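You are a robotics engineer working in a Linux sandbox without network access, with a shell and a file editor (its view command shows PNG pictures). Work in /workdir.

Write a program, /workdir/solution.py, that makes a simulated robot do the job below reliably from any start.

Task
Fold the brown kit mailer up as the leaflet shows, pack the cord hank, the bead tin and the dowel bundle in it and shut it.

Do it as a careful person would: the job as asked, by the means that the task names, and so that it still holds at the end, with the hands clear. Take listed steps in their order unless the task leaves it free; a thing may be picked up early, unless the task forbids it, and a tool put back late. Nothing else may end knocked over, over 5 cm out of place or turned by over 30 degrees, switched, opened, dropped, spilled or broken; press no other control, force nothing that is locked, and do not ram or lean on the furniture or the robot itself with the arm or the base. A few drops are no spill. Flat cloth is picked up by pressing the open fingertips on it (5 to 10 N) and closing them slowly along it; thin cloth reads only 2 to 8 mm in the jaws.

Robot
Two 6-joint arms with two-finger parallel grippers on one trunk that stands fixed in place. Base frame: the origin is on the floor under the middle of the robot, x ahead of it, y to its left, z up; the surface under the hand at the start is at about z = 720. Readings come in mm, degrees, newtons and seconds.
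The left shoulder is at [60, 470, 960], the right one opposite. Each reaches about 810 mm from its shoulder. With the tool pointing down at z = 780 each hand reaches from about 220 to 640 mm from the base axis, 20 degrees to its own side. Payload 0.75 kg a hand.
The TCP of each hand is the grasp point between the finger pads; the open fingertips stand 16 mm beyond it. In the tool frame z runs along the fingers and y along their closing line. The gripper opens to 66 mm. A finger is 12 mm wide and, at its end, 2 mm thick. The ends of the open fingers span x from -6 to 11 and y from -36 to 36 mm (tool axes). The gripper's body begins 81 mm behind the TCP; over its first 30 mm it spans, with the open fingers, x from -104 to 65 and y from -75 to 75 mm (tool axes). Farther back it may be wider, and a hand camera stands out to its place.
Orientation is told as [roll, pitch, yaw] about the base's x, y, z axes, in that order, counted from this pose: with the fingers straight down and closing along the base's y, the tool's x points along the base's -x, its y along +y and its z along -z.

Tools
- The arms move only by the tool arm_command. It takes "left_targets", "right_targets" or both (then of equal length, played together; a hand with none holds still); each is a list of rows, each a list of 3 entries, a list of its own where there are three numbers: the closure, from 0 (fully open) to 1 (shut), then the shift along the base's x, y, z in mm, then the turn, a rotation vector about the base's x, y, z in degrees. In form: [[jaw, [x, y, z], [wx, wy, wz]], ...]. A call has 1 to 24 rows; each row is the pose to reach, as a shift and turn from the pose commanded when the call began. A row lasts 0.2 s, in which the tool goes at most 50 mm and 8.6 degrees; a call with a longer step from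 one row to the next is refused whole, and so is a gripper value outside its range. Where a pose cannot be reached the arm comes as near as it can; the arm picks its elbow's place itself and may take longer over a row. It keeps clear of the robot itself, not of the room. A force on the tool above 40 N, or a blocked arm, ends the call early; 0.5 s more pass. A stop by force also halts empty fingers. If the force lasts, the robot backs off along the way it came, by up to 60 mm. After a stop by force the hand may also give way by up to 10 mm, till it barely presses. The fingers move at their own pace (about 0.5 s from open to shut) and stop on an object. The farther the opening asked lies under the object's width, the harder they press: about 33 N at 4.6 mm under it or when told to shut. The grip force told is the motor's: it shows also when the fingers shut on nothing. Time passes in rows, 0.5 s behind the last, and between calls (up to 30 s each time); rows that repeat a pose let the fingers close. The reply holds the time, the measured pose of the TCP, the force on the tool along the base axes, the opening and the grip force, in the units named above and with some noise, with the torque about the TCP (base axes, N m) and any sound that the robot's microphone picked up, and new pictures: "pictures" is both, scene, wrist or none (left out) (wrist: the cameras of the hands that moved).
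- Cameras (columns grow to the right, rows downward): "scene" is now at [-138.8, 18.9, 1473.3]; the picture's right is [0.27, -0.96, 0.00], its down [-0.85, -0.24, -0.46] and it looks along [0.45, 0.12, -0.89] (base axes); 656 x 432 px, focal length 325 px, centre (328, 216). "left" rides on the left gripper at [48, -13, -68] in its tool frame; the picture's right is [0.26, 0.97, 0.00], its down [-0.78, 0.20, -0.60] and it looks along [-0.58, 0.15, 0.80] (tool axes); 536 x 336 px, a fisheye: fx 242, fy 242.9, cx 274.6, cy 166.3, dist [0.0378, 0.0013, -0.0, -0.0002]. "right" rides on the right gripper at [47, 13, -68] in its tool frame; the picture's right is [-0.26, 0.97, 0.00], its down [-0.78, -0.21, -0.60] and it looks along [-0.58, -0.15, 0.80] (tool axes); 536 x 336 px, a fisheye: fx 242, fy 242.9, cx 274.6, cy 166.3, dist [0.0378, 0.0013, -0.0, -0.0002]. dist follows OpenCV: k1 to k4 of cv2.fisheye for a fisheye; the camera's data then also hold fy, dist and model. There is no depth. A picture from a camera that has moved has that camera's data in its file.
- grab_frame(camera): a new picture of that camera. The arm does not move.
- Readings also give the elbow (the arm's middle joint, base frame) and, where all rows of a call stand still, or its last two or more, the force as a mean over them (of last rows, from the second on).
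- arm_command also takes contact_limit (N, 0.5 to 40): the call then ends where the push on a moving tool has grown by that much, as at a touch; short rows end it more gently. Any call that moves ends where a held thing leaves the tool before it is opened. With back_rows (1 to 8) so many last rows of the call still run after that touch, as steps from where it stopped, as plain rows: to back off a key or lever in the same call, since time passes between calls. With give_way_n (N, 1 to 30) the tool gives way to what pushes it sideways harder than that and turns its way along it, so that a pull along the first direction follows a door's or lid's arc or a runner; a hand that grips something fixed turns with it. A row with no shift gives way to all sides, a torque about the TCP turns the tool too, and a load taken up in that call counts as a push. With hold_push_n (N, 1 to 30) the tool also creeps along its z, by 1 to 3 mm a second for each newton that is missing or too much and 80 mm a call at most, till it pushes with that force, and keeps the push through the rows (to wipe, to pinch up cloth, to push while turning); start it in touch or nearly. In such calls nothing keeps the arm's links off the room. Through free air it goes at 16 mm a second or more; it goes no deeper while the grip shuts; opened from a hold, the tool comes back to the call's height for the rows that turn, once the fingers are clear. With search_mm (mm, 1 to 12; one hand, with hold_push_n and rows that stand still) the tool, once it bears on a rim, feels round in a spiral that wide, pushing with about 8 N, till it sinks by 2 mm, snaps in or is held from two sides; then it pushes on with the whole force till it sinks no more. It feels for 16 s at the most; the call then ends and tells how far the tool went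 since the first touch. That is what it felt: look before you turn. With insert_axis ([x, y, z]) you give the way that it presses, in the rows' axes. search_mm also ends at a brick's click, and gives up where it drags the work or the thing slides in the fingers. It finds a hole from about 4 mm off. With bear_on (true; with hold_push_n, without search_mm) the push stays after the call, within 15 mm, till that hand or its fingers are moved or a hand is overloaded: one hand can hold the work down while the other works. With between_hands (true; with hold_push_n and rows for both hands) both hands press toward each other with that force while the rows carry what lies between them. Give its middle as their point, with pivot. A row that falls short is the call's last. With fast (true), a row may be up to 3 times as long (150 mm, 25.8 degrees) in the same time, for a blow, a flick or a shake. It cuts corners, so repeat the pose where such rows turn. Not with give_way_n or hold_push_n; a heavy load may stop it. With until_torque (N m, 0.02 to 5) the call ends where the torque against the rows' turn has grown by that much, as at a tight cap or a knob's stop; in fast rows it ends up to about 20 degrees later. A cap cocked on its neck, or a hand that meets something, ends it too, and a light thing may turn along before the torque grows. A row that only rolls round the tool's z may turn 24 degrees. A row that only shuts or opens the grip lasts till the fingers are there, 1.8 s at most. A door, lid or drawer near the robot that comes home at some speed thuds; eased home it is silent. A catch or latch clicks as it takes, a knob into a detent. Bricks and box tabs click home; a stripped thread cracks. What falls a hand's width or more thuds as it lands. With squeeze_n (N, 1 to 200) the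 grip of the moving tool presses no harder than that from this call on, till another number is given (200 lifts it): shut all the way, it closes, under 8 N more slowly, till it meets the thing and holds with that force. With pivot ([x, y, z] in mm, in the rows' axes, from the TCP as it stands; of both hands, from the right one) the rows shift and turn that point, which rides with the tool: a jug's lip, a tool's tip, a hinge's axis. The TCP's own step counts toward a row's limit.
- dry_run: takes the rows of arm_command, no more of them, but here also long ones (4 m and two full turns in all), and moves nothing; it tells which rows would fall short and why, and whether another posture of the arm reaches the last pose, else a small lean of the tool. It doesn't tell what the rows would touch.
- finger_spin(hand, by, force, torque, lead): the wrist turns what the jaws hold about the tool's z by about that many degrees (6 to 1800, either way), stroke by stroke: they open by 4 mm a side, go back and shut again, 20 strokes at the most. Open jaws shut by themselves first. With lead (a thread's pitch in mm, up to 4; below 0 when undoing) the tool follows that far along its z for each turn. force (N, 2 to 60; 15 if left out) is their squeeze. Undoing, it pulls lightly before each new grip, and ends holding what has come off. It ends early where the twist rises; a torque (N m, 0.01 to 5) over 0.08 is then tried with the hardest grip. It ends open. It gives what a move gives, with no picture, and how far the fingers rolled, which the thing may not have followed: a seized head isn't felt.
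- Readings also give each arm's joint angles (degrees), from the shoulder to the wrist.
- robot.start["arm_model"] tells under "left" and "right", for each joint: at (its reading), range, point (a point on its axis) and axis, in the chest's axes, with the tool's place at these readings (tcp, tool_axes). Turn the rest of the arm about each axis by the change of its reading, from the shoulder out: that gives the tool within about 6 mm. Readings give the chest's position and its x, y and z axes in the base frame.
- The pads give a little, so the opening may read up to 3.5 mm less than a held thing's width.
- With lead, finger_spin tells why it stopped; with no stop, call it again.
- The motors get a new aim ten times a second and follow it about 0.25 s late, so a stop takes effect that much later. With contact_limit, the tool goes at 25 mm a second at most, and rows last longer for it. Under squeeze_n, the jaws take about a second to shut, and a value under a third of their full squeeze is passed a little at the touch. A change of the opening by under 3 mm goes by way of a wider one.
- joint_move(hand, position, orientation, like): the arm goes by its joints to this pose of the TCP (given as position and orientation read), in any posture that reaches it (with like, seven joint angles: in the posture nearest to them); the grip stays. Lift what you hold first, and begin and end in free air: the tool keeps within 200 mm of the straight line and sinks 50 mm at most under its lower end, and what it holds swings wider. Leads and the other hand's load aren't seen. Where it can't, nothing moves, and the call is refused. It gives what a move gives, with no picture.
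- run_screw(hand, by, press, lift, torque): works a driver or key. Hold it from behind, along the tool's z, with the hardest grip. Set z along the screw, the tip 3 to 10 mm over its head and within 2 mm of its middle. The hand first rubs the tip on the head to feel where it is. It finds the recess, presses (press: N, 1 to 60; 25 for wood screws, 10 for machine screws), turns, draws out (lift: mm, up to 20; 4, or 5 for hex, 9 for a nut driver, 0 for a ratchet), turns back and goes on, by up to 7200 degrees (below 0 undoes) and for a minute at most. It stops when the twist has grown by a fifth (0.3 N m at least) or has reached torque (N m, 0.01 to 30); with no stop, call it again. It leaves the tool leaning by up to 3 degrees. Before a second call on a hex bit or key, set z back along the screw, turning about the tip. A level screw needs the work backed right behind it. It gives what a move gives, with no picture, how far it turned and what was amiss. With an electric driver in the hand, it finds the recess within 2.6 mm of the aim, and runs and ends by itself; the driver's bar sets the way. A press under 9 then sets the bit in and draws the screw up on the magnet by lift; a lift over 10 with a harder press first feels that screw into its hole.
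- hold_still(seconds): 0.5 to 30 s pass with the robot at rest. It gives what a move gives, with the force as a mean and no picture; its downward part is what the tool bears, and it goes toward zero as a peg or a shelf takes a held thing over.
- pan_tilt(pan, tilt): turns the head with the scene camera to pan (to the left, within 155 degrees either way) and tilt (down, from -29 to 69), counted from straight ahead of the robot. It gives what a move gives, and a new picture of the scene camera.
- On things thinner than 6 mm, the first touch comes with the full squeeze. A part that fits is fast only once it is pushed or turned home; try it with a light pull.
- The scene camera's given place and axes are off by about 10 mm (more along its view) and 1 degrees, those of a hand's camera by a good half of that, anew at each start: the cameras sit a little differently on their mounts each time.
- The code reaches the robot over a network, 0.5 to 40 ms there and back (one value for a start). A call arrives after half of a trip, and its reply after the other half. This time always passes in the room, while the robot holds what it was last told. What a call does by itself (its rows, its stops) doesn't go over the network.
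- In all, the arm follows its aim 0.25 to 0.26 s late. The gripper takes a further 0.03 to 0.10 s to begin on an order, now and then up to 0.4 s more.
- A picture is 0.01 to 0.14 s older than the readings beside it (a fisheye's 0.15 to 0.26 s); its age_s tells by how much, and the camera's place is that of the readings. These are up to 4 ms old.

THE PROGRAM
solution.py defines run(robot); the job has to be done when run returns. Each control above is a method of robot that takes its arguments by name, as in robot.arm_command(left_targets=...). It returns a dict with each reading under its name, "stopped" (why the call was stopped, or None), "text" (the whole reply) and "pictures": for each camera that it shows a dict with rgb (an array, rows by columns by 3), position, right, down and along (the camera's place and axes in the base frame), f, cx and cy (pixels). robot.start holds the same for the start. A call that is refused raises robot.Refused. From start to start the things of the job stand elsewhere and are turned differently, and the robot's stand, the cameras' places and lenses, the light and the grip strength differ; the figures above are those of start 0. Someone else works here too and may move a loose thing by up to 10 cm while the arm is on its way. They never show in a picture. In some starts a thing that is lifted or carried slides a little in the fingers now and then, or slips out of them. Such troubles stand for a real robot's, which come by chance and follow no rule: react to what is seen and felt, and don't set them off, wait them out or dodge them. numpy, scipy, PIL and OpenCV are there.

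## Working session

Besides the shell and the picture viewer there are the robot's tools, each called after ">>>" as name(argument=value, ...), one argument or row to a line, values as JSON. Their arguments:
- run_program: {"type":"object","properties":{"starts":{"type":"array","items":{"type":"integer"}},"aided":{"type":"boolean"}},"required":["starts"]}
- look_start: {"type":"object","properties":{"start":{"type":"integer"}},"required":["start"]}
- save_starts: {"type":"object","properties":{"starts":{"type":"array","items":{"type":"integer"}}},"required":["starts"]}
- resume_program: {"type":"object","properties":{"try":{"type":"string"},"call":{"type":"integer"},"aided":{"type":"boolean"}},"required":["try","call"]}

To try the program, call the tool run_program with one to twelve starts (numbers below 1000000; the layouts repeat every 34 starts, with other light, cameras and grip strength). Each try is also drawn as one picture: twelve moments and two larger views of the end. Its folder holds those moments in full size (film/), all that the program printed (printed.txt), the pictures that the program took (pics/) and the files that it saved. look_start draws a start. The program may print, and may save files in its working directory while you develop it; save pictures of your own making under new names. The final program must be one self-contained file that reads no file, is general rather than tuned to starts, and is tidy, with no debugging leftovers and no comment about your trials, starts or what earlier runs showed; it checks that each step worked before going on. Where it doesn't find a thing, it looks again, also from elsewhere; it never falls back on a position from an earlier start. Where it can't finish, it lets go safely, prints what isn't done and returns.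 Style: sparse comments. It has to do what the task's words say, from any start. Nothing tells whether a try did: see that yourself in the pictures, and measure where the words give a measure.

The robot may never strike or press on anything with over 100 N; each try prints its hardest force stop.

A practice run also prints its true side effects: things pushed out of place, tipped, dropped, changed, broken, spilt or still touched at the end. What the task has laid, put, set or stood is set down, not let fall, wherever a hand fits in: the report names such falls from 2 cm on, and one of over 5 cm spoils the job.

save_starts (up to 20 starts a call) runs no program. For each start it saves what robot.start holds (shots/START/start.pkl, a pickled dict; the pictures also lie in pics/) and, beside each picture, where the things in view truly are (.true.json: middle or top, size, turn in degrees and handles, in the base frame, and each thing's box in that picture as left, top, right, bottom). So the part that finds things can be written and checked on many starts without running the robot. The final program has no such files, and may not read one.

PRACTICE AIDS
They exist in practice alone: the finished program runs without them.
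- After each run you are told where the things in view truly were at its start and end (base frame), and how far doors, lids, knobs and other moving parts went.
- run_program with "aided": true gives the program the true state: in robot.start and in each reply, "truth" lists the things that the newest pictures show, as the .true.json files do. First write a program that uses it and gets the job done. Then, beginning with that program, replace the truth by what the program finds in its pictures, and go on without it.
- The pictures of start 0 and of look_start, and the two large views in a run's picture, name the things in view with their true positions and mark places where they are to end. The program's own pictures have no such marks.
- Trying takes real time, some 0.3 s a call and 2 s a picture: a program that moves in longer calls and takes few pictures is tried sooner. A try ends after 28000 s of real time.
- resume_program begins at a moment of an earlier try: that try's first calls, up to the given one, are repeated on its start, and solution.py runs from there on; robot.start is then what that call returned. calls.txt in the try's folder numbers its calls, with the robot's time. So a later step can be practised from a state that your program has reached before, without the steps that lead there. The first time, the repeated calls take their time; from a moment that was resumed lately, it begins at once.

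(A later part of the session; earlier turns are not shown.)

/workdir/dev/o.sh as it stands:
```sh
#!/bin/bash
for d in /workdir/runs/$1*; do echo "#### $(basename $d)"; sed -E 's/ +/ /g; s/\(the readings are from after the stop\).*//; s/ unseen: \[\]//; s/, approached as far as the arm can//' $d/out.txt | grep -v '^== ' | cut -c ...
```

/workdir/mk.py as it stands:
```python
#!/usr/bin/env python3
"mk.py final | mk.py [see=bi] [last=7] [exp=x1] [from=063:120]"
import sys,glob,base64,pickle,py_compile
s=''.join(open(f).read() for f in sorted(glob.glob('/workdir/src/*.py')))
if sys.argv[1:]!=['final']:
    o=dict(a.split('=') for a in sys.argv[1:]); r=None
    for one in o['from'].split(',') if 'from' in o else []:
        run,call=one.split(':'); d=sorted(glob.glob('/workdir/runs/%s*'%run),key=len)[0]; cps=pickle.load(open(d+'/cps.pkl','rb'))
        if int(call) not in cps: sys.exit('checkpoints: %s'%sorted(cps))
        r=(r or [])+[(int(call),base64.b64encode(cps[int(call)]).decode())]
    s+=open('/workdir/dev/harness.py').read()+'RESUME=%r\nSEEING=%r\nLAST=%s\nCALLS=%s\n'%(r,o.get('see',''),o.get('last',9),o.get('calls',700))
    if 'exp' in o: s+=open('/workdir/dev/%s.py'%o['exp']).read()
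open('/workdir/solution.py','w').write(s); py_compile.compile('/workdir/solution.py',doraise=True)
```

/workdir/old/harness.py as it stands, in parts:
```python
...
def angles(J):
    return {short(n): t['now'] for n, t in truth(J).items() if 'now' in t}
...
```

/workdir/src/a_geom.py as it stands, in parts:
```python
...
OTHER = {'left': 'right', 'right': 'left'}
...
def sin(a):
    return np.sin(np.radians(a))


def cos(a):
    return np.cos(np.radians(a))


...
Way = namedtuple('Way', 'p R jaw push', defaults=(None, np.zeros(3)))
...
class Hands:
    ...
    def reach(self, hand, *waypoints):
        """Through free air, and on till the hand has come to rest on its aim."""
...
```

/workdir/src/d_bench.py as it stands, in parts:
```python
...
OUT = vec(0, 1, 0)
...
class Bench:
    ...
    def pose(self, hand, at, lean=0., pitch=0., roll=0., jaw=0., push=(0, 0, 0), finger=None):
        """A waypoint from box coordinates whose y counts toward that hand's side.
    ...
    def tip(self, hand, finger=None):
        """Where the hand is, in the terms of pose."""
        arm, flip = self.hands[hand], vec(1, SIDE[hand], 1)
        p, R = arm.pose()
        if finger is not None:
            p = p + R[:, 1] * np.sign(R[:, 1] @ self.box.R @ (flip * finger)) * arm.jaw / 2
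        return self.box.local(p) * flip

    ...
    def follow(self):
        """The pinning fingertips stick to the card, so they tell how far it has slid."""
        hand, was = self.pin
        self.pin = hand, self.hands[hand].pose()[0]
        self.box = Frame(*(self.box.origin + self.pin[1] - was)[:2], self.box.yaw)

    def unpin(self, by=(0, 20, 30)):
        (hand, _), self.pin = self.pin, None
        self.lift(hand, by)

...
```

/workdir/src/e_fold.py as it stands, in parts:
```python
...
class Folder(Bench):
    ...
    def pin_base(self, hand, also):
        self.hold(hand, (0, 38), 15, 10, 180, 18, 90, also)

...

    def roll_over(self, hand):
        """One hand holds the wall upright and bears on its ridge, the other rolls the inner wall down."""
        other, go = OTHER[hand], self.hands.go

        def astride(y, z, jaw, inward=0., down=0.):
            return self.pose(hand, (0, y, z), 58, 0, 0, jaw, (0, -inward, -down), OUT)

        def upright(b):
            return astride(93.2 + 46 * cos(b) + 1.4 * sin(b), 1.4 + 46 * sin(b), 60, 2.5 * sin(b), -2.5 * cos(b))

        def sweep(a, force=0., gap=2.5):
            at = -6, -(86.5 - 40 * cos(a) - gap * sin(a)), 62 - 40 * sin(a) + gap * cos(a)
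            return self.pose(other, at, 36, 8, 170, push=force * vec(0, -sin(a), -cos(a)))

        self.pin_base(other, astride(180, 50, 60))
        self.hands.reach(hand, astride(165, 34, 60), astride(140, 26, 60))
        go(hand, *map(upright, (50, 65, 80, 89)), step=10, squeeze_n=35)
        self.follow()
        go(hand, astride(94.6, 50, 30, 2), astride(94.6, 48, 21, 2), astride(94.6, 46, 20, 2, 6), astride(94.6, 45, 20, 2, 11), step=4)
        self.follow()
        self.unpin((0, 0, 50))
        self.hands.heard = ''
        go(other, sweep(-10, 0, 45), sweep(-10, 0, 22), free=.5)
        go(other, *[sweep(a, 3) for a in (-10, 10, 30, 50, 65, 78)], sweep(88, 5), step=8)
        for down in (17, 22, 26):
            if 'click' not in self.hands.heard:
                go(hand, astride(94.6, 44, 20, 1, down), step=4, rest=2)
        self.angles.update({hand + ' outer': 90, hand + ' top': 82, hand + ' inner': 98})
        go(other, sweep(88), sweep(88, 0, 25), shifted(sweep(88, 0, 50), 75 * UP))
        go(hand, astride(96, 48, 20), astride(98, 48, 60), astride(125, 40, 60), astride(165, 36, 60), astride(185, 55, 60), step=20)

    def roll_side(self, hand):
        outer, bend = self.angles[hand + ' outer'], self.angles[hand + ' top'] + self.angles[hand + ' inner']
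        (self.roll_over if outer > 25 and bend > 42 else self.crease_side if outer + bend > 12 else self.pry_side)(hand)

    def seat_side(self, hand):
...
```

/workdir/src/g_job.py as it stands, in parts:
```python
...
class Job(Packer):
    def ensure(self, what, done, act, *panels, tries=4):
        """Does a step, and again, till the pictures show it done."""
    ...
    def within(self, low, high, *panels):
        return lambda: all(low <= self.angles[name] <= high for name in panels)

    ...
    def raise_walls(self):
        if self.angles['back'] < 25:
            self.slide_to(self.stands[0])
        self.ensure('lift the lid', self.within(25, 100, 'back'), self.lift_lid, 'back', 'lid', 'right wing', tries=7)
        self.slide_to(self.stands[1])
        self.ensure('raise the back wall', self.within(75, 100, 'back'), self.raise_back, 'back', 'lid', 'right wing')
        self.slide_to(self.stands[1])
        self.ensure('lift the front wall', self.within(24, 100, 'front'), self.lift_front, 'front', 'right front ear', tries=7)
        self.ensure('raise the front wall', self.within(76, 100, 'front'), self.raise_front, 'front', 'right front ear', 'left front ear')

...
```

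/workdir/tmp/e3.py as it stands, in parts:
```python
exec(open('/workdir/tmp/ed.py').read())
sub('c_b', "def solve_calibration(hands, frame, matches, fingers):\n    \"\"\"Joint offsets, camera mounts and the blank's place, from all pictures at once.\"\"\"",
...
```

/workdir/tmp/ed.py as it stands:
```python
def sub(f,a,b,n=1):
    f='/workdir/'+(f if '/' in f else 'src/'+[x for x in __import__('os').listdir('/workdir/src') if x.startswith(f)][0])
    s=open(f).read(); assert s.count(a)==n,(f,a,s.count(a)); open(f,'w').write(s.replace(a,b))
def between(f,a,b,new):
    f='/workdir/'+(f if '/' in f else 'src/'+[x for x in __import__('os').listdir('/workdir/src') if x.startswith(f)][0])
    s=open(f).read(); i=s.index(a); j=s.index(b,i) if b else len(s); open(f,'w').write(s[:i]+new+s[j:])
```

```bash
cd /workdir; cat tmp/ed.py; cp src/e_fold.py tmp/e_fold_twohand.py; cat > tmp/p.py <<'EOF'
exec(open('/workdir/tmp/ed.py').read())
between('e', "    def roll_over(self, hand):", "    def roll_side(self, hand):", '''    def roll_over(self, hand):
        """Rolls the inner wall over the ears and draws its tabs down into their slots."""
        go, arm = self.hands.go, self.hands[hand]

        def astride(y, z, jaw, lean=58., pitch=0., inward=0., down=0.):
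            return self.pose(hand, (-4, y, z), lean, pitch, 0, jaw, (0, -inward, -down), OUT)

        def upright(b):
            return astride(93.2 + 46 * cos(b) + 1.4 * sin(b), 1.4 + 46 * sin(b), 60, 58, 0, 2.5 * sin(b), -2.5 * cos(b))

        def gripped(z, jaw=0., down=0.):
            return self.pose(hand, (-4, 90.3, z), 2, 22, 0, jaw, (0, 0, -down))

        self.pin_base(OTHER[hand], astride(180, 50, 60))
        self.hands.reach(hand, astride(165, 34, 60), astride(140, 26, 60))
        go(hand, *map(upright, (50, 65, 80, 89)), step=10, squeeze_n=35)
        self.follow()
        go(hand, astride(96, 47, 46, 22, 0, 2), astride(96, 40, 40, 15, 14, 2), step=8, swing=5)
        go(hand, astride(96, 32, 36, 13, 22, 2, 1), astride(96, 34, 22, 7, 22, 1.5), step=8, swing=5)
        go(hand, astride(95, 42, 12, 3, 22, 1), step=8, swing=5)
        self.follow()
        self.hands.heard = ''
        go(hand, gripped(45, 10), gripped(45), rest=5, squeeze_n=20)
        for force in (12, 18, 22, 24, 26, 26, 26):
            z = self.tip(hand)[2]
            if 'click' in self.hands.heard or z < 22:
                break
            go(hand, gripped(z - 1, 0, force), step=3, rest=2)
        self.angles.update({hand + ' outer': 90, hand + ' top': 82, hand + ' inner': 98})
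        way = Way(*arm.pose(), 0)
        go(hand, way, way._replace(jaw=34), rest=1)
        go(hand, gripped(85, 34))
        self.unpin((0, 10, 85))

''')
sub('g', "self.ensure('raise the front wall', self.within(76, 100, 'front')", "self.ensure('raise the front wall', self.within(82, 100, 'front')")
EOF
python3 tmp/p.py; python3 dev/dry.py 7 30 2>&1 | tail; ./mk.py calls=560
```

```text
def sub(f,a,b,n=1):
    f='/workdir/'+(f if '/' in f else 'src/'+[x for x in __import__('os').listdir('/workdir/src') if x.startswith(f)][0])
    s=open(f).read(); assert s.count(a)==n,(f,a,s.count(a)); open(f,'w').write(s.replace(a,b))
def between(f,a,b,new):
    f='/workdir/'+(f if '/' in f else 'src/'+[x for x in __import__('os').listdir('/workdir/src') if x.startswith(f)][0])
    s=open(f).read(); i=s.index(a); j=s.index(b,i) if b else len(s); open(f,'w').write(s[:i]+new+s[j:])
7 324 calls 802 s cpu 8: park dowe [ 448 -257   89]>[ 450 -290    0]; park cord [456 221 -76]>[460 260   0]; crease_side hands 17; roll_over hands 15; roll_over hands 13; roll_over hands 12; put hands 16
30 316 calls 813 s cpu 7: park dowe [ 479 -193  166]>[ 510 -230   90]; crease_side hands 17; roll_over hands 15; roll_over hands 13; roll_over hands 12; put hands 16
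```

>>> run_program(
  starts=[7,30,11,0],
  aided=true,
)

```text
start 7: the program ran to its end; ended at 968 s after 442 calls; force stops 0; side effects: none; picture: runs/076_start7/film.png
truly, at the start (base frame, mm): brown kit mailer middle [307.0, -37.0, 721.0], turned -80.0 degrees; cord hank middle [456.0, 221.0, 730.0], turned -76.0 degrees; brown kit mailer inside top [311.0, -36.0, 723.0], turned -80.0 degrees; bead tin middle [360.0, 311.0, 730.0], turned 70.0 degrees; dowel bundle middle [448.0, -257.0, 728.0], turned 89.0 degrees; brown kit mailer right outer wall middle [328.0, -157.0, 721.0], turned to -0.0 degrees (shut 90.0, open 0.0); brown kit mailer right wall top middle [334.0, -189.0, 721.0], turned to 0.0 degrees (shut 90.0, open 0.0); brown kit mailer right back ear middle [407.0, -134.0, 721.0], turned to 0.0 degrees (shut 90.0, open 0.0); brown kit mailer right front ear middle [246.0, -163.0, 721.0], turned to -0.0 degrees (shut 90.0, open 0.0); brown kit mailer right inner wall middle [339.0, -220.0, 721.0], turned to 0.0 degrees (shut 90.0, open 0.0); brown kit mailer back wall middle [388.0, -22.0, 721.0], turned to -0.0 degrees (shut 90.0, open 0.0); brown kit mailer front wall middle [225.0, -51.0, 721.0], turned to 0.0 degrees (shut 90.0, open 0.0); brown kit mailer right lid wing middle [487.0, -109.0, 721.0], turned to 0.0 degrees (shut 90.0, open 0.0); brown kit mailer lid middle [469.0, -8.0, 721.0], turned to -0.0 degrees (shut 90.0, open 0.0); brown kit mailer left wall top middle [280.0, 116.0, 721.0], turned to 0.0 degrees (shut 90.0, open 0.0); brown kit mailer left inner wall middle [274.0, 147.0, 721.0], turned to 0.0 degrees (shut 90.0, open 0.0)
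truly, at the end (base frame, mm): brown kit mailer left wall top middle [392.0, 51.0, 780.0], turned to 82.7 degrees (shut 90.0, open 0.0); brown kit mailer right wall top middle [393.0, -130.0, 780.0], turned to 83.3 degrees (shut 90.0, open 0.0); brown kit mailer left front ear middle [359.0, 50.0, 751.0], turned to 89.4 degrees (shut 90.0, open 0.0); brown kit mailer right front ear middle [360.0, -130.0, 751.0], turned to 89.4 degrees (shut 90.0, open 0.0); brown kit mailer left lid wing middle [392.0, 41.0, 758.0], turned to 94.5 degrees (shut 90.0, open 0.0); brown kit mailer right lid wing middle [393.0, -122.0, 758.0], turned to 89.3 degrees (shut 90.0, open 0.0); brown kit mailer left outer wall middle [392.0, 54.0, 751.0], turned to 89.6 degrees (shut 90.0, open 0.0); brown kit mailer left inner wall middle [392.0, 47.0, 752.0], turned to 96.6 degrees (shut 90.0, open 0.0); brown kit mailer right outer wall middle [393.0, -133.0, 751.0], turned to 89.6 degrees (shut 90.0, open 0.0); brown kit mailer right inner wall middle [393.0, -126.0, 752.0], turned to 96.0 degrees (shut 90.0, open 0.0); brown kit mailer lid middle [393.0, -40.0, 779.0], turned to 88.8 degrees (shut 90.0, open 0.0); brown kit mailer tuck flap middle [341.0, -40.0, 754.0], turned to 90.4 degrees (shut 90.0, open 0.0); brown kit mailer front wall middle [336.0, -40.0, 750.0], turned to 85.4 degrees (shut 90.0, open 0.0); brown kit mailer back wall middle [446.0, -39.0, 751.0], turned to 91.3 degrees (shut 90.0, open 0.0); yellow cord peg middle [327.0, 367.0, 730.0], turned -90.0 degrees; yellow swag cord middle [239.0, 435.0, 724.0]
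truly, parts that move: brown kit mailer right outer wall turns from 90 (shut) to 0 (open) degrees: -0 at the start, -0.3 to 90.6 on the way, 89.6 at the end; brown kit mailer right wall top turns from 90 (shut) to 0 (open) degrees: 0 at the start, -0.5 to 91 on the way, 83.3 at the end; brown kit mailer right back ear turns from 90 (shut) to 0 (open) degrees: 0 at the start, -18 to 141.1 on the way, 89.4 at the end; brown kit mailer right front ear turns from 90 (shut) to 0 (open) degrees: -0 at the start, -17.6 to 140.4 on the way, 89.4 at the end; brown kit mailer right inner wall turns from 90 (shut) to 0 (open) degrees: 0 at the start, 0 to 110.8 on the way, 96 at the end; brown kit mailer back wall turns from 90 (shut) to 0 (open) degrees: -0 at the start, -0 to 93.7 on the way, 91.3 at the end; brown kit mailer front wall turns from 90 (shut) to 0 (open) degrees: 0 at the start, 0 to 143.7 on the way, 85.4 at the end; brown kit mailer right lid wing turns from 90 (shut) to 0 (open) degrees: 0 at the start, -15.4 to 157.3 on the way, 89.3 at the end

start 30: the program ran to its end; ended at 915 s after 422 calls; force stops 0; side effects: none; picture: runs/076_start30/film.png
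truly, at the start (base frame, mm): brown kit mailer middle [300.0, 156.0, 721.0], turned -123.0 degrees; cord hank middle [501.0, 425.0, 730.0], turned 30.0 degrees; brown kit mailer inside top [303.0, 154.0, 723.0], turned -123.0 degrees; bead tin middle [509.0, 316.0, 730.0], turned -41.0 degrees; dowel bundle middle [479.0, -193.0, 728.0], turned 166.0 degrees; yellow cord peg middle [327.0, 467.0, 730.0], turned -90.0 degrees; green cord peg middle [492.0, 518.0, 730.0], turned -90.0 degrees; green swag cord middle [422.0, 560.0, 725.0]; brown kit mailer left inner wall middle [402.0, 313.0, 721.0], turned to 0.0 degrees (shut 90.0, open 0.0); brown kit mailer left wall top middle [384.0, 286.0, 721.0], turned to 0.0 degrees (shut 90.0, open 0.0); yellow cord peg middle [327.0, 603.0, 730.0], turned -90.0 degrees; brown kit mailer left front ear middle [294.0, 296.0, 721.0], turned to -0.0 degrees (shut 90.0, open 0.0); yellow swag cord middle [239.0, 535.0, 724.0]; brown kit mailer left outer wall middle [367.0, 259.0, 721.0], turned to -0.0 degrees (shut 90.0, open 0.0); green cord peg middle [492.0, 602.0, 730.0], turned -90.0 degrees; brown kit mailer right back ear middle [307.0, 17.0, 721.0], turned to 0.0 degrees (shut 90.0, open 0.0)
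truly, at the end (base frame, mm): brown kit mailer middle [398.0, 12.0, 721.0], turned -96.0 degrees; cord hank middle [501.0, 425.0, 730.0], turned 30.0 degrees; brown kit mailer inside top [402.0, 11.0, 723.0], turned -96.0 degrees; bead tin middle [509.0, 316.0, 730.0], turned -41.0 degrees; dowel bundle middle [512.0, -226.0, 728.0], turned 89.0 degrees; brown kit mailer right inner wall middle [387.0, -90.0, 783.0], turned to 75.1 degrees (shut 90.0, open 0.0); brown kit mailer right wall top middle [384.0, -116.0, 771.0], turned to 35.0 degrees (shut 90.0, open 0.0); brown kit mailer right lid wing middle [458.0, -99.0, 831.0], turned to -1.1 degrees (shut 90.0, open 0.0); brown kit mailer left lid wing middle [480.0, 107.0, 831.0], turned to 0.3 degrees (shut 90.0, open 0.0); brown kit mailer left front ear middle [373.0, 108.0, 753.0], turned to 83.9 degrees (shut 90.0, open 0.0); brown kit mailer right front ear middle [352.0, -78.0, 752.0], turned to 80.1 degrees (shut 90.0, open 0.0); brown kit mailer right outer wall middle [386.0, -99.0, 745.0], turned to 52.1 degrees (shut 90.0, open 0.0); brown kit mailer left back ear middle [443.0, 99.0, 753.0], turned to 85.2 degrees (shut 90.0, open 0.0); brown kit mailer left wall top middle [415.0, 166.0, 722.0], turned to 0.7 degrees (shut 90.0, open 0.0); brown kit mailer right back ear middle [423.0, -83.0, 753.0], turned to 85.9 degrees (shut 90.0, open 0.0); brown kit mailer left outer wall middle [411.0, 134.0, 722.0], turned to 0.3 degrees (shut 90.0, open 0.0)
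truly, parts that move: brown kit mailer left inner wall turns from 90 (shut) to 0 (open) degrees: 0 at the start, 0 to 0.7 on the way, 0.4 at the end; brown kit mailer left wall top turns from 90 (shut) to 0 (open) degrees: 0 at the start, -0.6 to 1.6 on the way, 0.7 at the end; brown kit mailer left front ear turns from 90 (shut) to 0 (open) degrees: -0 at the start, -19.7 to 141.7 on the way, 83.9 at the end; brown kit mailer left outer wall turns from 90 (shut) to 0 (open) degrees: -0 at the start, -0.1 to 1 on the way, 0.3 at the end; brown kit mailer right back ear turns from 90 (shut) to 0 (open) degrees: 0 at the start, -17.6 to 144.8 on the way, 85.9 at the end; brown kit mailer left back ear turns from 90 (shut) to 0 (open) degrees: 0 at the start, -17.6 to 144.2 on the way, 85.2 at the end; brown kit mailer front wall turns from 90 (shut) to 0 (open) degrees: 0 at the start, 0 to 145.1 on the way, 80.9 at the end; brown kit mailer back wall turns from 90 (shut) to 0 (open) degrees: -0 at the start, -0.1 to 92.8 on the way, 80.9 at the end

start 11: the program ran to its end; ended at 986 s after 440 calls; force stops 0; side effects: none; picture: runs/076_start11/film.png
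truly, at the start (base frame, mm): brown kit mailer middle [282.0, 123.0, 721.0], turned -98.0 degrees; cord hank middle [538.0, 281.0, 730.0], turned -85.0 degrees; brown kit mailer inside top [286.0, 123.0, 723.0], turned -98.0 degrees; bead tin middle [443.0, 304.0, 730.0], turned -135.0 degrees; dowel bundle middle [408.0, -199.0, 728.0], turned 103.0 degrees; brown kit mailer right inner wall middle [257.0, -62.0, 721.0], turned to 0.0 degrees (shut 90.0, open 0.0); brown kit mailer right wall top middle [262.0, -30.0, 721.0], turned to 0.0 degrees (shut 90.0, open 0.0); brown kit mailer right outer wall middle [266.0, 2.0, 721.0], turned to -0.0 degrees (shut 90.0, open 0.0); brown kit mailer right back ear middle [348.0, 0.0, 721.0], turned to 0.0 degrees (shut 90.0, open 0.0); brown kit mailer right front ear middle [186.0, 21.0, 721.0], turned to -0.0 degrees (shut 90.0, open 0.0); brown kit mailer right lid wing middle [432.0, -1.0, 721.0], turned to 0.0 degrees (shut 90.0, open 0.0); brown kit mailer back wall middle [364.0, 112.0, 721.0], turned to -0.0 degrees (shut 90.0, open 0.0); yellow cord peg middle [327.0, 417.0, 730.0], turned -90.0 degrees; brown kit mailer front wall middle [200.0, 134.0, 721.0], turned to 0.0 degrees (shut 90.0, open 0.0); green cord peg middle [492.0, 468.0, 730.0], turned -90.0 degrees; green swag cord middle [422.0, 510.0, 725.0]
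truly, at the end (base frame, mm): brown kit mailer right wall top middle [372.0, -124.0, 780.0], turned to 88.5 degrees (shut 90.0, open 0.0); brown kit mailer left wall top middle [421.0, 50.0, 780.0], turned to 89.9 degrees (shut 90.0, open 0.0); brown kit mailer right front ear middle [340.0, -115.0, 751.0], turned to 89.4 degrees (shut 90.0, open 0.0); brown kit mailer left front ear middle [389.0, 59.0, 751.0], turned to 89.4 degrees (shut 90.0, open 0.0); brown kit mailer right lid wing middle [374.0, -115.0, 758.0], turned to 90.7 degrees (shut 90.0, open 0.0); brown kit mailer right outer wall middle [371.0, -127.0, 751.0], turned to 89.5 degrees (shut 90.0, open 0.0); brown kit mailer right inner wall middle [373.0, -120.0, 751.0], turned to 90.8 degrees (shut 90.0, open 0.0); brown kit mailer left lid wing middle [418.0, 41.0, 758.0], turned to 93.6 degrees (shut 90.0, open 0.0); brown kit mailer left outer wall middle [422.0, 53.0, 751.0], turned to 89.5 degrees (shut 90.0, open 0.0); brown kit mailer left inner wall middle [420.0, 46.0, 751.0], turned to 89.4 degrees (shut 90.0, open 0.0); brown kit mailer lid middle [397.0, -37.0, 779.0], turned to 89.4 degrees (shut 90.0, open 0.0); brown kit mailer tuck flap middle [347.0, -23.0, 753.0], turned to 89.8 degrees (shut 90.0, open 0.0); brown kit mailer front wall middle [342.0, -21.0, 750.0], turned to 84.5 degrees (shut 90.0, open 0.0); brown kit mailer back wall middle [448.0, -51.0, 751.0], turned to 91.3 degrees (shut 90.0, open 0.0); yellow cord peg middle [327.0, 417.0, 730.0], turned -90.0 degrees; mailer leaflet middle [709.0, 20.0, 838.0], turned -90.0 degrees
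truly, parts that move: brown kit mailer right inner wall turns from 90 (shut) to 0 (open) degrees: 0 at the start, 0 to 110.5 on the way, 90.8 at the end; brown kit mailer right wall top turns from 90 (shut) to 0 (open) degrees: 0 at the start, -0.4 to 90.8 on the way, 88.5 at the end; brown kit mailer right outer wall turns from 90 (shut) to 0 (open) degrees: -0 at the start, -0.7 to 91.1 on the way, 89.5 at the end; brown kit mailer right back ear turns from 90 (shut) to 0 (open) degrees: 0 at the start, -15.2 to 147.1 on the way, 89.4 at the end; brown kit mailer right front ear turns from 90 (shut) to 0 (open) degrees: -0 at the start, -12.8 to 143.9 on the way, 89.4 at the end; brown kit mailer right lid wing turns from 90 (shut) to 0 (open) degrees: 0 at the start, -11.6 to 165.5 on the way, 90.7 at the end; brown kit mailer back wall turns from 90 (shut) to 0 (open) degrees: -0 at the start, -0 to 93.6 on the way, 91.3 at the end; brown kit mailer front wall turns from 90 (shut) to 0 (open) degrees: 0 at the start, 0 to 141.7 on the way, 84.5 at the end

start 0: the program ran to its end; ended at 821 s after 368 calls; force stops 9, the hardest at 42 N; side effects: none; picture: runs/076_start0/film.png
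truly, at the start (base frame, mm): brown kit mailer middle [267.0, 48.0, 721.0], turned -91.0 degrees; cord hank middle [363.0, 245.0, 730.0], turned 143.0 degrees; brown kit mailer inside top [271.0, 48.0, 723.0], turned -91.0 degrees; bead tin middle [518.0, 270.0, 730.0], turned -143.0 degrees; dowel bundle middle [355.0, -247.0, 728.0], turned 6.0 degrees; brown kit mailer right lid wing middle [430.0, -59.0, 721.0], turned to 0.0 degrees (shut 90.0, open 0.0); brown kit mailer right back ear middle [347.0, -68.0, 721.0], turned to 0.0 degrees (shut 90.0, open 0.0); brown kit mailer right wall top middle [264.0, -107.0, 721.0], turned to 0.0 degrees (shut 90.0, open 0.0); brown kit mailer right inner wall middle [263.0, -139.0, 721.0], turned to 0.0 degrees (shut 90.0, open 0.0); brown kit mailer right outer wall middle [265.0, -75.0, 721.0], turned to -0.0 degrees (shut 90.0, open 0.0); brown kit mailer lid middle [432.0, 44.0, 721.0], turned to -0.0 degrees (shut 90.0, open 0.0); brown kit mailer back wall middle [351.0, 46.0, 721.0], turned to -0.0 degrees (shut 90.0, open 0.0); brown kit mailer tuck flap middle [510.0, 43.0, 721.0], turned to -0.0 degrees (shut 90.0, open 0.0); yellow cord peg middle [327.0, 367.0, 730.0], turned -90.0 degrees; brown kit mailer right front ear middle [183.0, -64.0, 721.0], turned to -0.0 degrees (shut 90.0, open 0.0); brown kit mailer left inner wall middle [271.0, 234.0, 721.0], turned to 0.0 degrees (shut 90.0, open 0.0)
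truly, at the end (base frame, mm): brown kit mailer middle [398.0, 24.0, 721.0], turned -89.0 degrees; cord hank middle [387.0, 275.0, 730.0], turned -157.0 degrees; brown kit mailer inside top [402.0, 24.0, 723.0], turned -89.0 degrees; bead tin middle [518.0, 270.0, 730.0], turned -143.0 degrees; dowel bundle middle [354.0, -225.0, 728.0], turned 7.0 degrees; brown kit mailer right wall top middle [399.0, -66.0, 780.0], turned to 89.6 degrees (shut 90.0, open 0.0); brown kit mailer right lid wing middle [464.0, -78.0, 832.0], turned to -1.7 degrees (shut 90.0, open 0.0); brown kit mailer left lid wing middle [460.0, 128.0, 832.0], turned to 0.3 degrees (shut 90.0, open 0.0); brown kit mailer right front ear middle [366.0, -66.0, 751.0], turned to 89.4 degrees (shut 90.0, open 0.0); brown kit mailer left front ear middle [363.0, 116.0, 751.0], turned to 84.2 degrees (shut 90.0, open 0.0); brown kit mailer right outer wall middle [399.0, -69.0, 751.0], turned to 89.5 degrees (shut 90.0, open 0.0); brown kit mailer right inner wall middle [399.0, -62.0, 751.0], turned to 89.7 degrees (shut 90.0, open 0.0); brown kit mailer left inner wall middle [395.0, 209.0, 730.0], turned to 17.4 degrees (shut 90.0, open 0.0); brown kit mailer right back ear middle [432.0, -65.0, 751.0], turned to 89.4 degrees (shut 90.0, open 0.0); brown kit mailer left back ear middle [429.0, 117.0, 751.0], turned to 84.8 degrees (shut 90.0, open 0.0); brown kit mailer left wall top middle [396.0, 179.0, 722.0], turned to 0.7 degrees (shut 90.0, open 0.0)
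truly, parts that move: brown kit mailer right lid wing turns from 90 (shut) to 0 (open) degrees: 0 at the start, -11.9 to 33 on the way, -1.7 at the end; brown kit mailer right back ear turns from 90 (shut) to 0 (open) degrees: 0 at the start, -17.9 to 146.4 on the way, 89.4 at the end; brown kit mailer right wall top turns from 90 (shut) to 0 (open) degrees: 0 at the start, -0.4 to 92.2 on the way, 89.6 at the end; brown kit mailer right inner wall turns from 90 (shut) to 0 (open) degrees: 0 at the start, 0 to 110.6 on the way, 89.7 at the end; brown kit mailer right outer wall turns from 90 (shut) to 0 (open) degrees: -0 at the start, -0.6 to 90.7 on the way, 89.5 at the end; brown kit mailer lid turns from 90 (shut) to 0 (open) degrees: -0 at the start, -0 to 8.4 on the way, 0 at the end; brown kit mailer back wall turns from 90 (shut) to 0 (open) degrees: -0 at the start, -0 to 95.2 on the way, 84.8 at the end; brown kit mailer tuck flap turns from 90 (shut) to 0 (open) degrees: -0 at the start, -0 to 0.2 on the way, 0.1 at the end
```

```bash
cd /workdir; dev/o.sh 076 170
```

```text
#### 076_start0
calibrated [273.2 47.5 -1.5] shift [ 6.2 -0.5 -0.5]
 20 place cord hank [369.2 244.5 142.5]
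 39 true [306.2 20.5 -0.5]
 65 true [307.2 20.5 0.5] B=34 Lid=8 rW=13
 75 true [400.2 19.5 -0.5]
 91 true [400.2 20.5 -0.5] B=84 Lid=6 lBE=-7 rBE=-7 rW=-2 unseen: ['B']
114 true [402.2 21.5 1.5] F=48 Lid=0 rFE=21
129 true [404.2 22.5 2.5] F=84 lFE=-1 rFE=-3
151 true [403.2 22.5 1.5] F=81 B=71 rFE=85 rBE=87
173 true [403.2 21.5 1.5] F=81 B=76 lFE=84 lBE=85
188 true [403.2 21.5 1.5] F=84 B=85
204 true [404.2 21.5 1.5] rO=0 rT=1 rI=17
220 true [403.2 21.5 1.5] rO=48 rT=50 rI=20
 !! 230 ['roll_over:1089', 'roll_side:1107', 'roll:1437'] ['stopped in row 4 (right hand): the held thing left the tool; the commanded pose is now the measured one']
 !! 235 ['roll_over:1098', 'roll_side:1107', 'roll:1437'] ['heard: click, click']
241 true [401.2 21.5 0.5] rFE=89 rBE=89 rO=90 rT=81 rI=99
247 true [401.2 22.5 0.5] rO=90 rT=90 rI=90
263 true [402.2 21.5 0.5] lO=0 lT=0 lI=16
 !! 271 ['crease_side:1062', 'roll_side:1107', 'roll:1437'] ['stopped in row 4 (left hand): the force on the tool passed its limit at 40 N 
PRINT roll the left wall: stopped in row 4 (left hand): the force on the tool passed its limit at 40 N 
276 true [402.2 21.5 0.5] lO=0 lT=0 lI=16
 !! 284 ['crease_side:1062', 'roll_side:1107', 'roll:1437'] ['stopped in row 3 (left hand): the force on the tool passed its limit at 42 N 
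PRINT roll the left wall: stopped in row 3 (left hand): the force on the tool passed its limit at 42 N 
289 true [402.2 21.5 0.5] lO=0 lT=0 lI=16
 !! 294 ['reach:260', 'crease_side:1061', 'roll_side:1107'] ['stopped in row 3 (left hand): the force on the tool passed its limit at 40 N 
PRINT roll the left wall: stopped in row 3 (left hand): the force on the tool passed its limit at 40 N 
299 true [403.2 22.5 0.5] lO=0 lT=0 lI=16
 !! 305 ['reach:265', 'crease_side:1061', 'roll_side:1107'] ['stopped in row 1 (left hand): the force on the tool passed its limit at 40 N 
PRINT roll the left wall: stopped in row 1 (left hand): the force on the tool passed its limit at 40 N 
310 true [403.2 22.5 0.5] lO=0 lT=0 lI=16
 !! 318 ['crease_side:1062', 'roll_side:1107', 'roll:1437'] ['stopped in row 3 (left hand): the force on the tool passed its limit at 42 N 
PRINT roll the left wall: stopped in row 3 (left hand): the force on the tool passed its limit at 42 N 
323 true [403.2 22.5 0.5] lO=0 lT=0 lI=16
 !! 329 ['reach:265', 'crease_side:1061', 'roll_side:1107'] ['stopped in row 1 (left hand): the force on the tool passed its limit at 40 N 
PRINT roll the left wall: stopped in row 1 (left hand): the force on the tool passed its limit at 40 N 
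334 true [403.2 23.5 0.5] lO=0 lT=0 lI=16
 !! 341 ['reach:265', 'crease_side:1061', 'roll_side:1107'] ['stopped in row 1 (left hand): the force on the tool passed its limit at 40 N 
PRINT roll the left wall: stopped in row 1 (left hand): the force on the tool passed its limit at 40 N 
346 true [404.2 23.5 0.5] lO=0 lT=-0 lI=16
 !! 351 ['reach:260', 'crease_side:1061', 'roll_side:1107'] ['stopped in row 3 (left hand): the force on the tool passed its limit at 40 N 
PRINT roll the left wall: stopped in row 3 (left hand): the force on the tool passed its limit at 40 N 
356 true [404.2 23.5 0.5] lO=0 lT=0 lI=16
 !! 363 ['reach:265', 'crease_side:1061', 'roll_side:1107'] ['stopped in row 1 (left hand): the force on the tool passed its limit at 40 N 
PRINT roll the left wall: stopped in row 1 (left hand): the force on the tool passed its limit at 40 N 
368 true [404.2 23.5 0.5] lO=0 lT=1 lI=17
GAVE UP could not roll the left wall
#### 076_start11
calibrated [287.5 122.8 -8.3] shift [ 5.5 -0.2 -1.3]
 20 place dowel bundle [ 413.5 -199.2 101.7]
 40 true [308.5 24.8 -0.3]
 64 true [310.5 23.8 -0.3] B=34 Lid=8 rW=12
 74 true [400.5 20.8 0.7]
 90 true [400.5 20.8 0.7] B=82 Lid=6 lBE=-2 rBE=-2 rW=-2
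112 true [402.5 20.8 1.7] F=48 Lid=0 rFE=21
129 true [405.5 20.8 2.7] F=84 lFE=-1 rFE=-2
152 true [406.5 19.8 2.7] F=81 B=78 rFE=86 rBE=87
172 true [406.5 19.8 1.7] F=83 B=75 lFE=85 lBE=86
187 true [406.5 18.8 1.7] F=85 B=85
204 true [407.5 18.8 2.7] rO=0 rT=2 rI=14
220 true [408.5 18.8 2.7] rO=49 rT=50 rI=17
 !! 230 ['roll_over:1089', 'roll_side:1107', 'roll:1437'] ['stopped in row 4 (right hand): the held thing left the tool; the commanded pose is now the measured one']
 !! 235 ['roll_over:1098', 'roll_side:1107', 'roll:1437'] ['heard: click, click']
241 true [406.5 17.8 1.7] rFE=89 rO=90 rT=81 rI=98
247 true [407.5 17.8 1.7] rO=90 rT=89 rI=90
264 true [407.5 16.8 0.7] lO=0 lT=2 lI=15
280 true [407.5 16.8 0.7] lO=46 lT=50 lI=17
 !! 290 ['roll_over:1089', 'roll_side:1107', 'roll:1437'] ['stopped in row 4 (left hand): the held thing left the tool; the commanded pose is now the measured one']
 !! 296 ['roll_over:1098', 'roll_side:1107', 'roll:1437'] ['heard: click, click']
302 true [406.5 16.8 1.7] lFE=89 lBE=89 lO=90 lT=80 lI=99
308 true [406.5 17.8 1.7] lO=90 lT=91 lI=89
309 place bead tin [457.5 279.8 -84.3]
310 place bead tin [457.5 279.8 -84.3]
322 true [405.5 11.8 3.7]
323 place cord hank [543.5 280.8 -86.3]
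335 true [405.5 10.8 3.7]
336 place dowel bundle [ 417.5 -223.2 -180.3]
337 place dowel bundle [ 417.5 -223.2 -180.3]
348 true [406.5 10.8 3.7]
355 true [410.5 11.8 1.7]
375 true [405.5 -0.2 1.7] F=91 B=91 Tk=61 lW=8
384 true [409.5 16.8 0.7] Tk=77
395 true [409.5 -6.2 -3.3] F=87 Tk=61 lW=94
402 true [410.5 -35.2 -6.3] Lid=-4 Tk=98
413 true [410.5 -34.2 -5.3] Lid=-1 Tk=77 lW=91 rW=94
430 true [389.5 -28.2 -13.3] F=84 Lid=78 Tk=97 lW=94 rW=91
440 true [401.5 -37.2 -17.3] Lid=89 Tk=90
== END call 440 clock 986 real 736
#### 076_start30
calibrated [298.5 157.3 -32.8] shift [-1.5 0.3 0.2]
 22 place dowel bundle [ 477.5 -192.7 166.2]
 41 true [304.5 42.3 -4.8]
 51 true [307.5 23.3 -0.8]
PRINT lift the lid: a flap slid off the right fingertip
 64 true [309.5 22.3 0.2] B=-0 Lid=0 rW=10
 77 true [310.5 21.3 0.2] B=33 Lid=8 rW=13
 87 true [400.5 20.3 -0.8]
103 true [401.5 21.3 0.2] B=82 Lid=8 lBE=-6 rBE=-6 rW=-1
123 true [403.5 21.3 1.2] F=38 Lid=0 rFE=22
139 true [406.5 22.3 2.2] F=87 lFE=-8 rFE=-2
161 true [406.5 22.3 2.2] F=83 B=72 rFE=80 rBE=86
182 true [405.5 21.3 2.2] F=83 B=80 lFE=84 lBE=86
198 true [406.5 22.3 1.2] F=87 B=85
215 true [406.5 23.3 2.2] rO=0 rT=1 rI=22
229 true [406.5 23.3 2.2] F=83 rO=47 rT=4 rI=47
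 !! 237 ['roll_over:1089', 'roll_side:1107', 'roll:1437'] ['stopped in row 4 (right hand): the held thing left the tool; the commanded pose is now the measured one']
253 true [400.5 21.3 -0.8] rO=51 rT=34 rI=75
277 true [399.5 20.3 -1.8] rO=52 rT=35 rI=75
 !! 286 ['roll_over:1090', 'roll_side:1107', 'roll:1437'] ['stopped in row 1 (right hand): the held thing left the tool; the commanded pose is now the measured one']
301 true [398.5 19.3 -2.8] rO=52 rT=35 rI=75
324 true [399.5 17.3 -3.8] rO=52 rT=35 rI=75
 !! 333 ['roll_over:1090', 'roll_side:1107', 'roll:1437'] ['stopped in row 1 (right hand): the held thing left the tool; the commanded pose is now the measured one']
 !! 334 ['roll_over:1090', 'roll_side:1107', 'roll:1437'] ['stopped in row 1 (right hand): the held thing left the tool; the commanded pose is now the measured one']
349 true [399.5 15.3 -3.8] rO=52 rT=35 rI=75
 !! 358 ['roll_over:1090', 'roll_side:1107', 'roll:1437'] ['stopped in row 1 (right hand): the held thing left the tool; the commanded pose is now the measured one']
373 true [397.5 15.3 -4.8] rO=52 rT=35 rI=75
 !! 382 ['roll_over:1090', 'roll_side:1107', 'roll:1437'] ['stopped in row 1 (right hand): the held thing left the tool; the commanded pose is now the measured one']
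397 true [395.5 14.3 -5.8] rO=52 rT=35 rI=75
 !! 406 ['roll_over:1089', 'roll_side:1107', 'roll:1437'] ['stopped in row 4 (right hand): the held thing left the tool; the commanded pose is now the measured one']
422 true [396.5 12.3 -5.8] rO=52 rT=35 rI=75
GAVE UP could not roll the right wall
#### 076_start7
calibrated [309.4 -33.3 10.5] shift [2.4 3.7 0.5]
 21 place dowel bundle [ 450.4 -253.3 89.5]
 32 place cord hank [458.4 224.7 -75.5]
 51 true [310.4 -20.3 0.5]
 76 true [310.4 -21.3 1.5] B=33 Lid=8 rW=16
 86 true [399.4 -21.3 -0.5]
102 true [400.4 -20.3 -0.5] B=84 Lid=6 lBE=-7 rBE=-7 rW=-2 unseen: ['B']
123 true [398.4 -19.3 -0.5] F=48 Lid=0 rFE=20
138 true [401.4 -18.3 0.5] F=86 lFE=-4 rFE=-2
161 true [401.4 -17.3 1.5] F=82 B=80 rFE=83 rBE=84
182 true [401.4 -18.3 0.5] F=82 B=80 lFE=87 lBE=85
199 true [401.4 -18.3 0.5] F=86 B=85
215 true [402.4 -16.3 1.5] rO=0 rT=0 rI=21
231 true [402.4 -17.3 1.5] rO=47 rT=49 rI=41
 !! 244 ['roll_over:1098', 'roll_side:1107', 'roll:1437'] ['heard: click, click']
250 true [399.4 -17.3 -0.5] rFE=89 rBE=89 rO=90 rT=80 rI=99
256 true [400.4 -16.3 0.5] rO=90 rT=84 rI=96
272 true [400.4 -17.3 -0.5] lO=0 lT=1 lI=19
288 true [400.4 -17.3 -0.5] lO=48 lT=45 lI=40
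 !! 303 ['roll_over:1098', 'roll_side:1107', 'roll:1437'] ['heard: click, click']
309 true [398.4 -17.3 0.5] lFE=89 lBE=89 lO=90 lT=80 lI=99
315 true [399.4 -18.3 0.5] lO=90 lT=83 lI=96
316 place bead tin [362.4 314.7 70.5]
328 true [397.4 -23.3 2.5]
329 place cord hank [472.4 239.7 1.5]
330 place cord hank [472.4 239.7 1.5]
342 true [397.4 -23.3 2.5]
343 place dowel bundle [ 451.4 -274.3 -1.5]
344 place dowel bundle [ 451.4 -274.3 -1.5]
357 true [397.4 -23.3 2.5]
364 true [400.4 -23.3 0.5]
387 true [394.4 -37.3 1.5] F=90 B=91 Tk=60 lW=6
396 true [398.4 -21.3 0.5] Tk=76
408 true [395.4 -45.3 0.5] F=87 Tk=60 lW=95
415 true [395.4 -44.3 1.5] Tk=70
426 true [398.4 -36.3 0.5] Tk=60 rW=89
442 true [394.4 -36.3 0.5] Lid=89 Tk=90
== END call 442 clock 968 real 709
```

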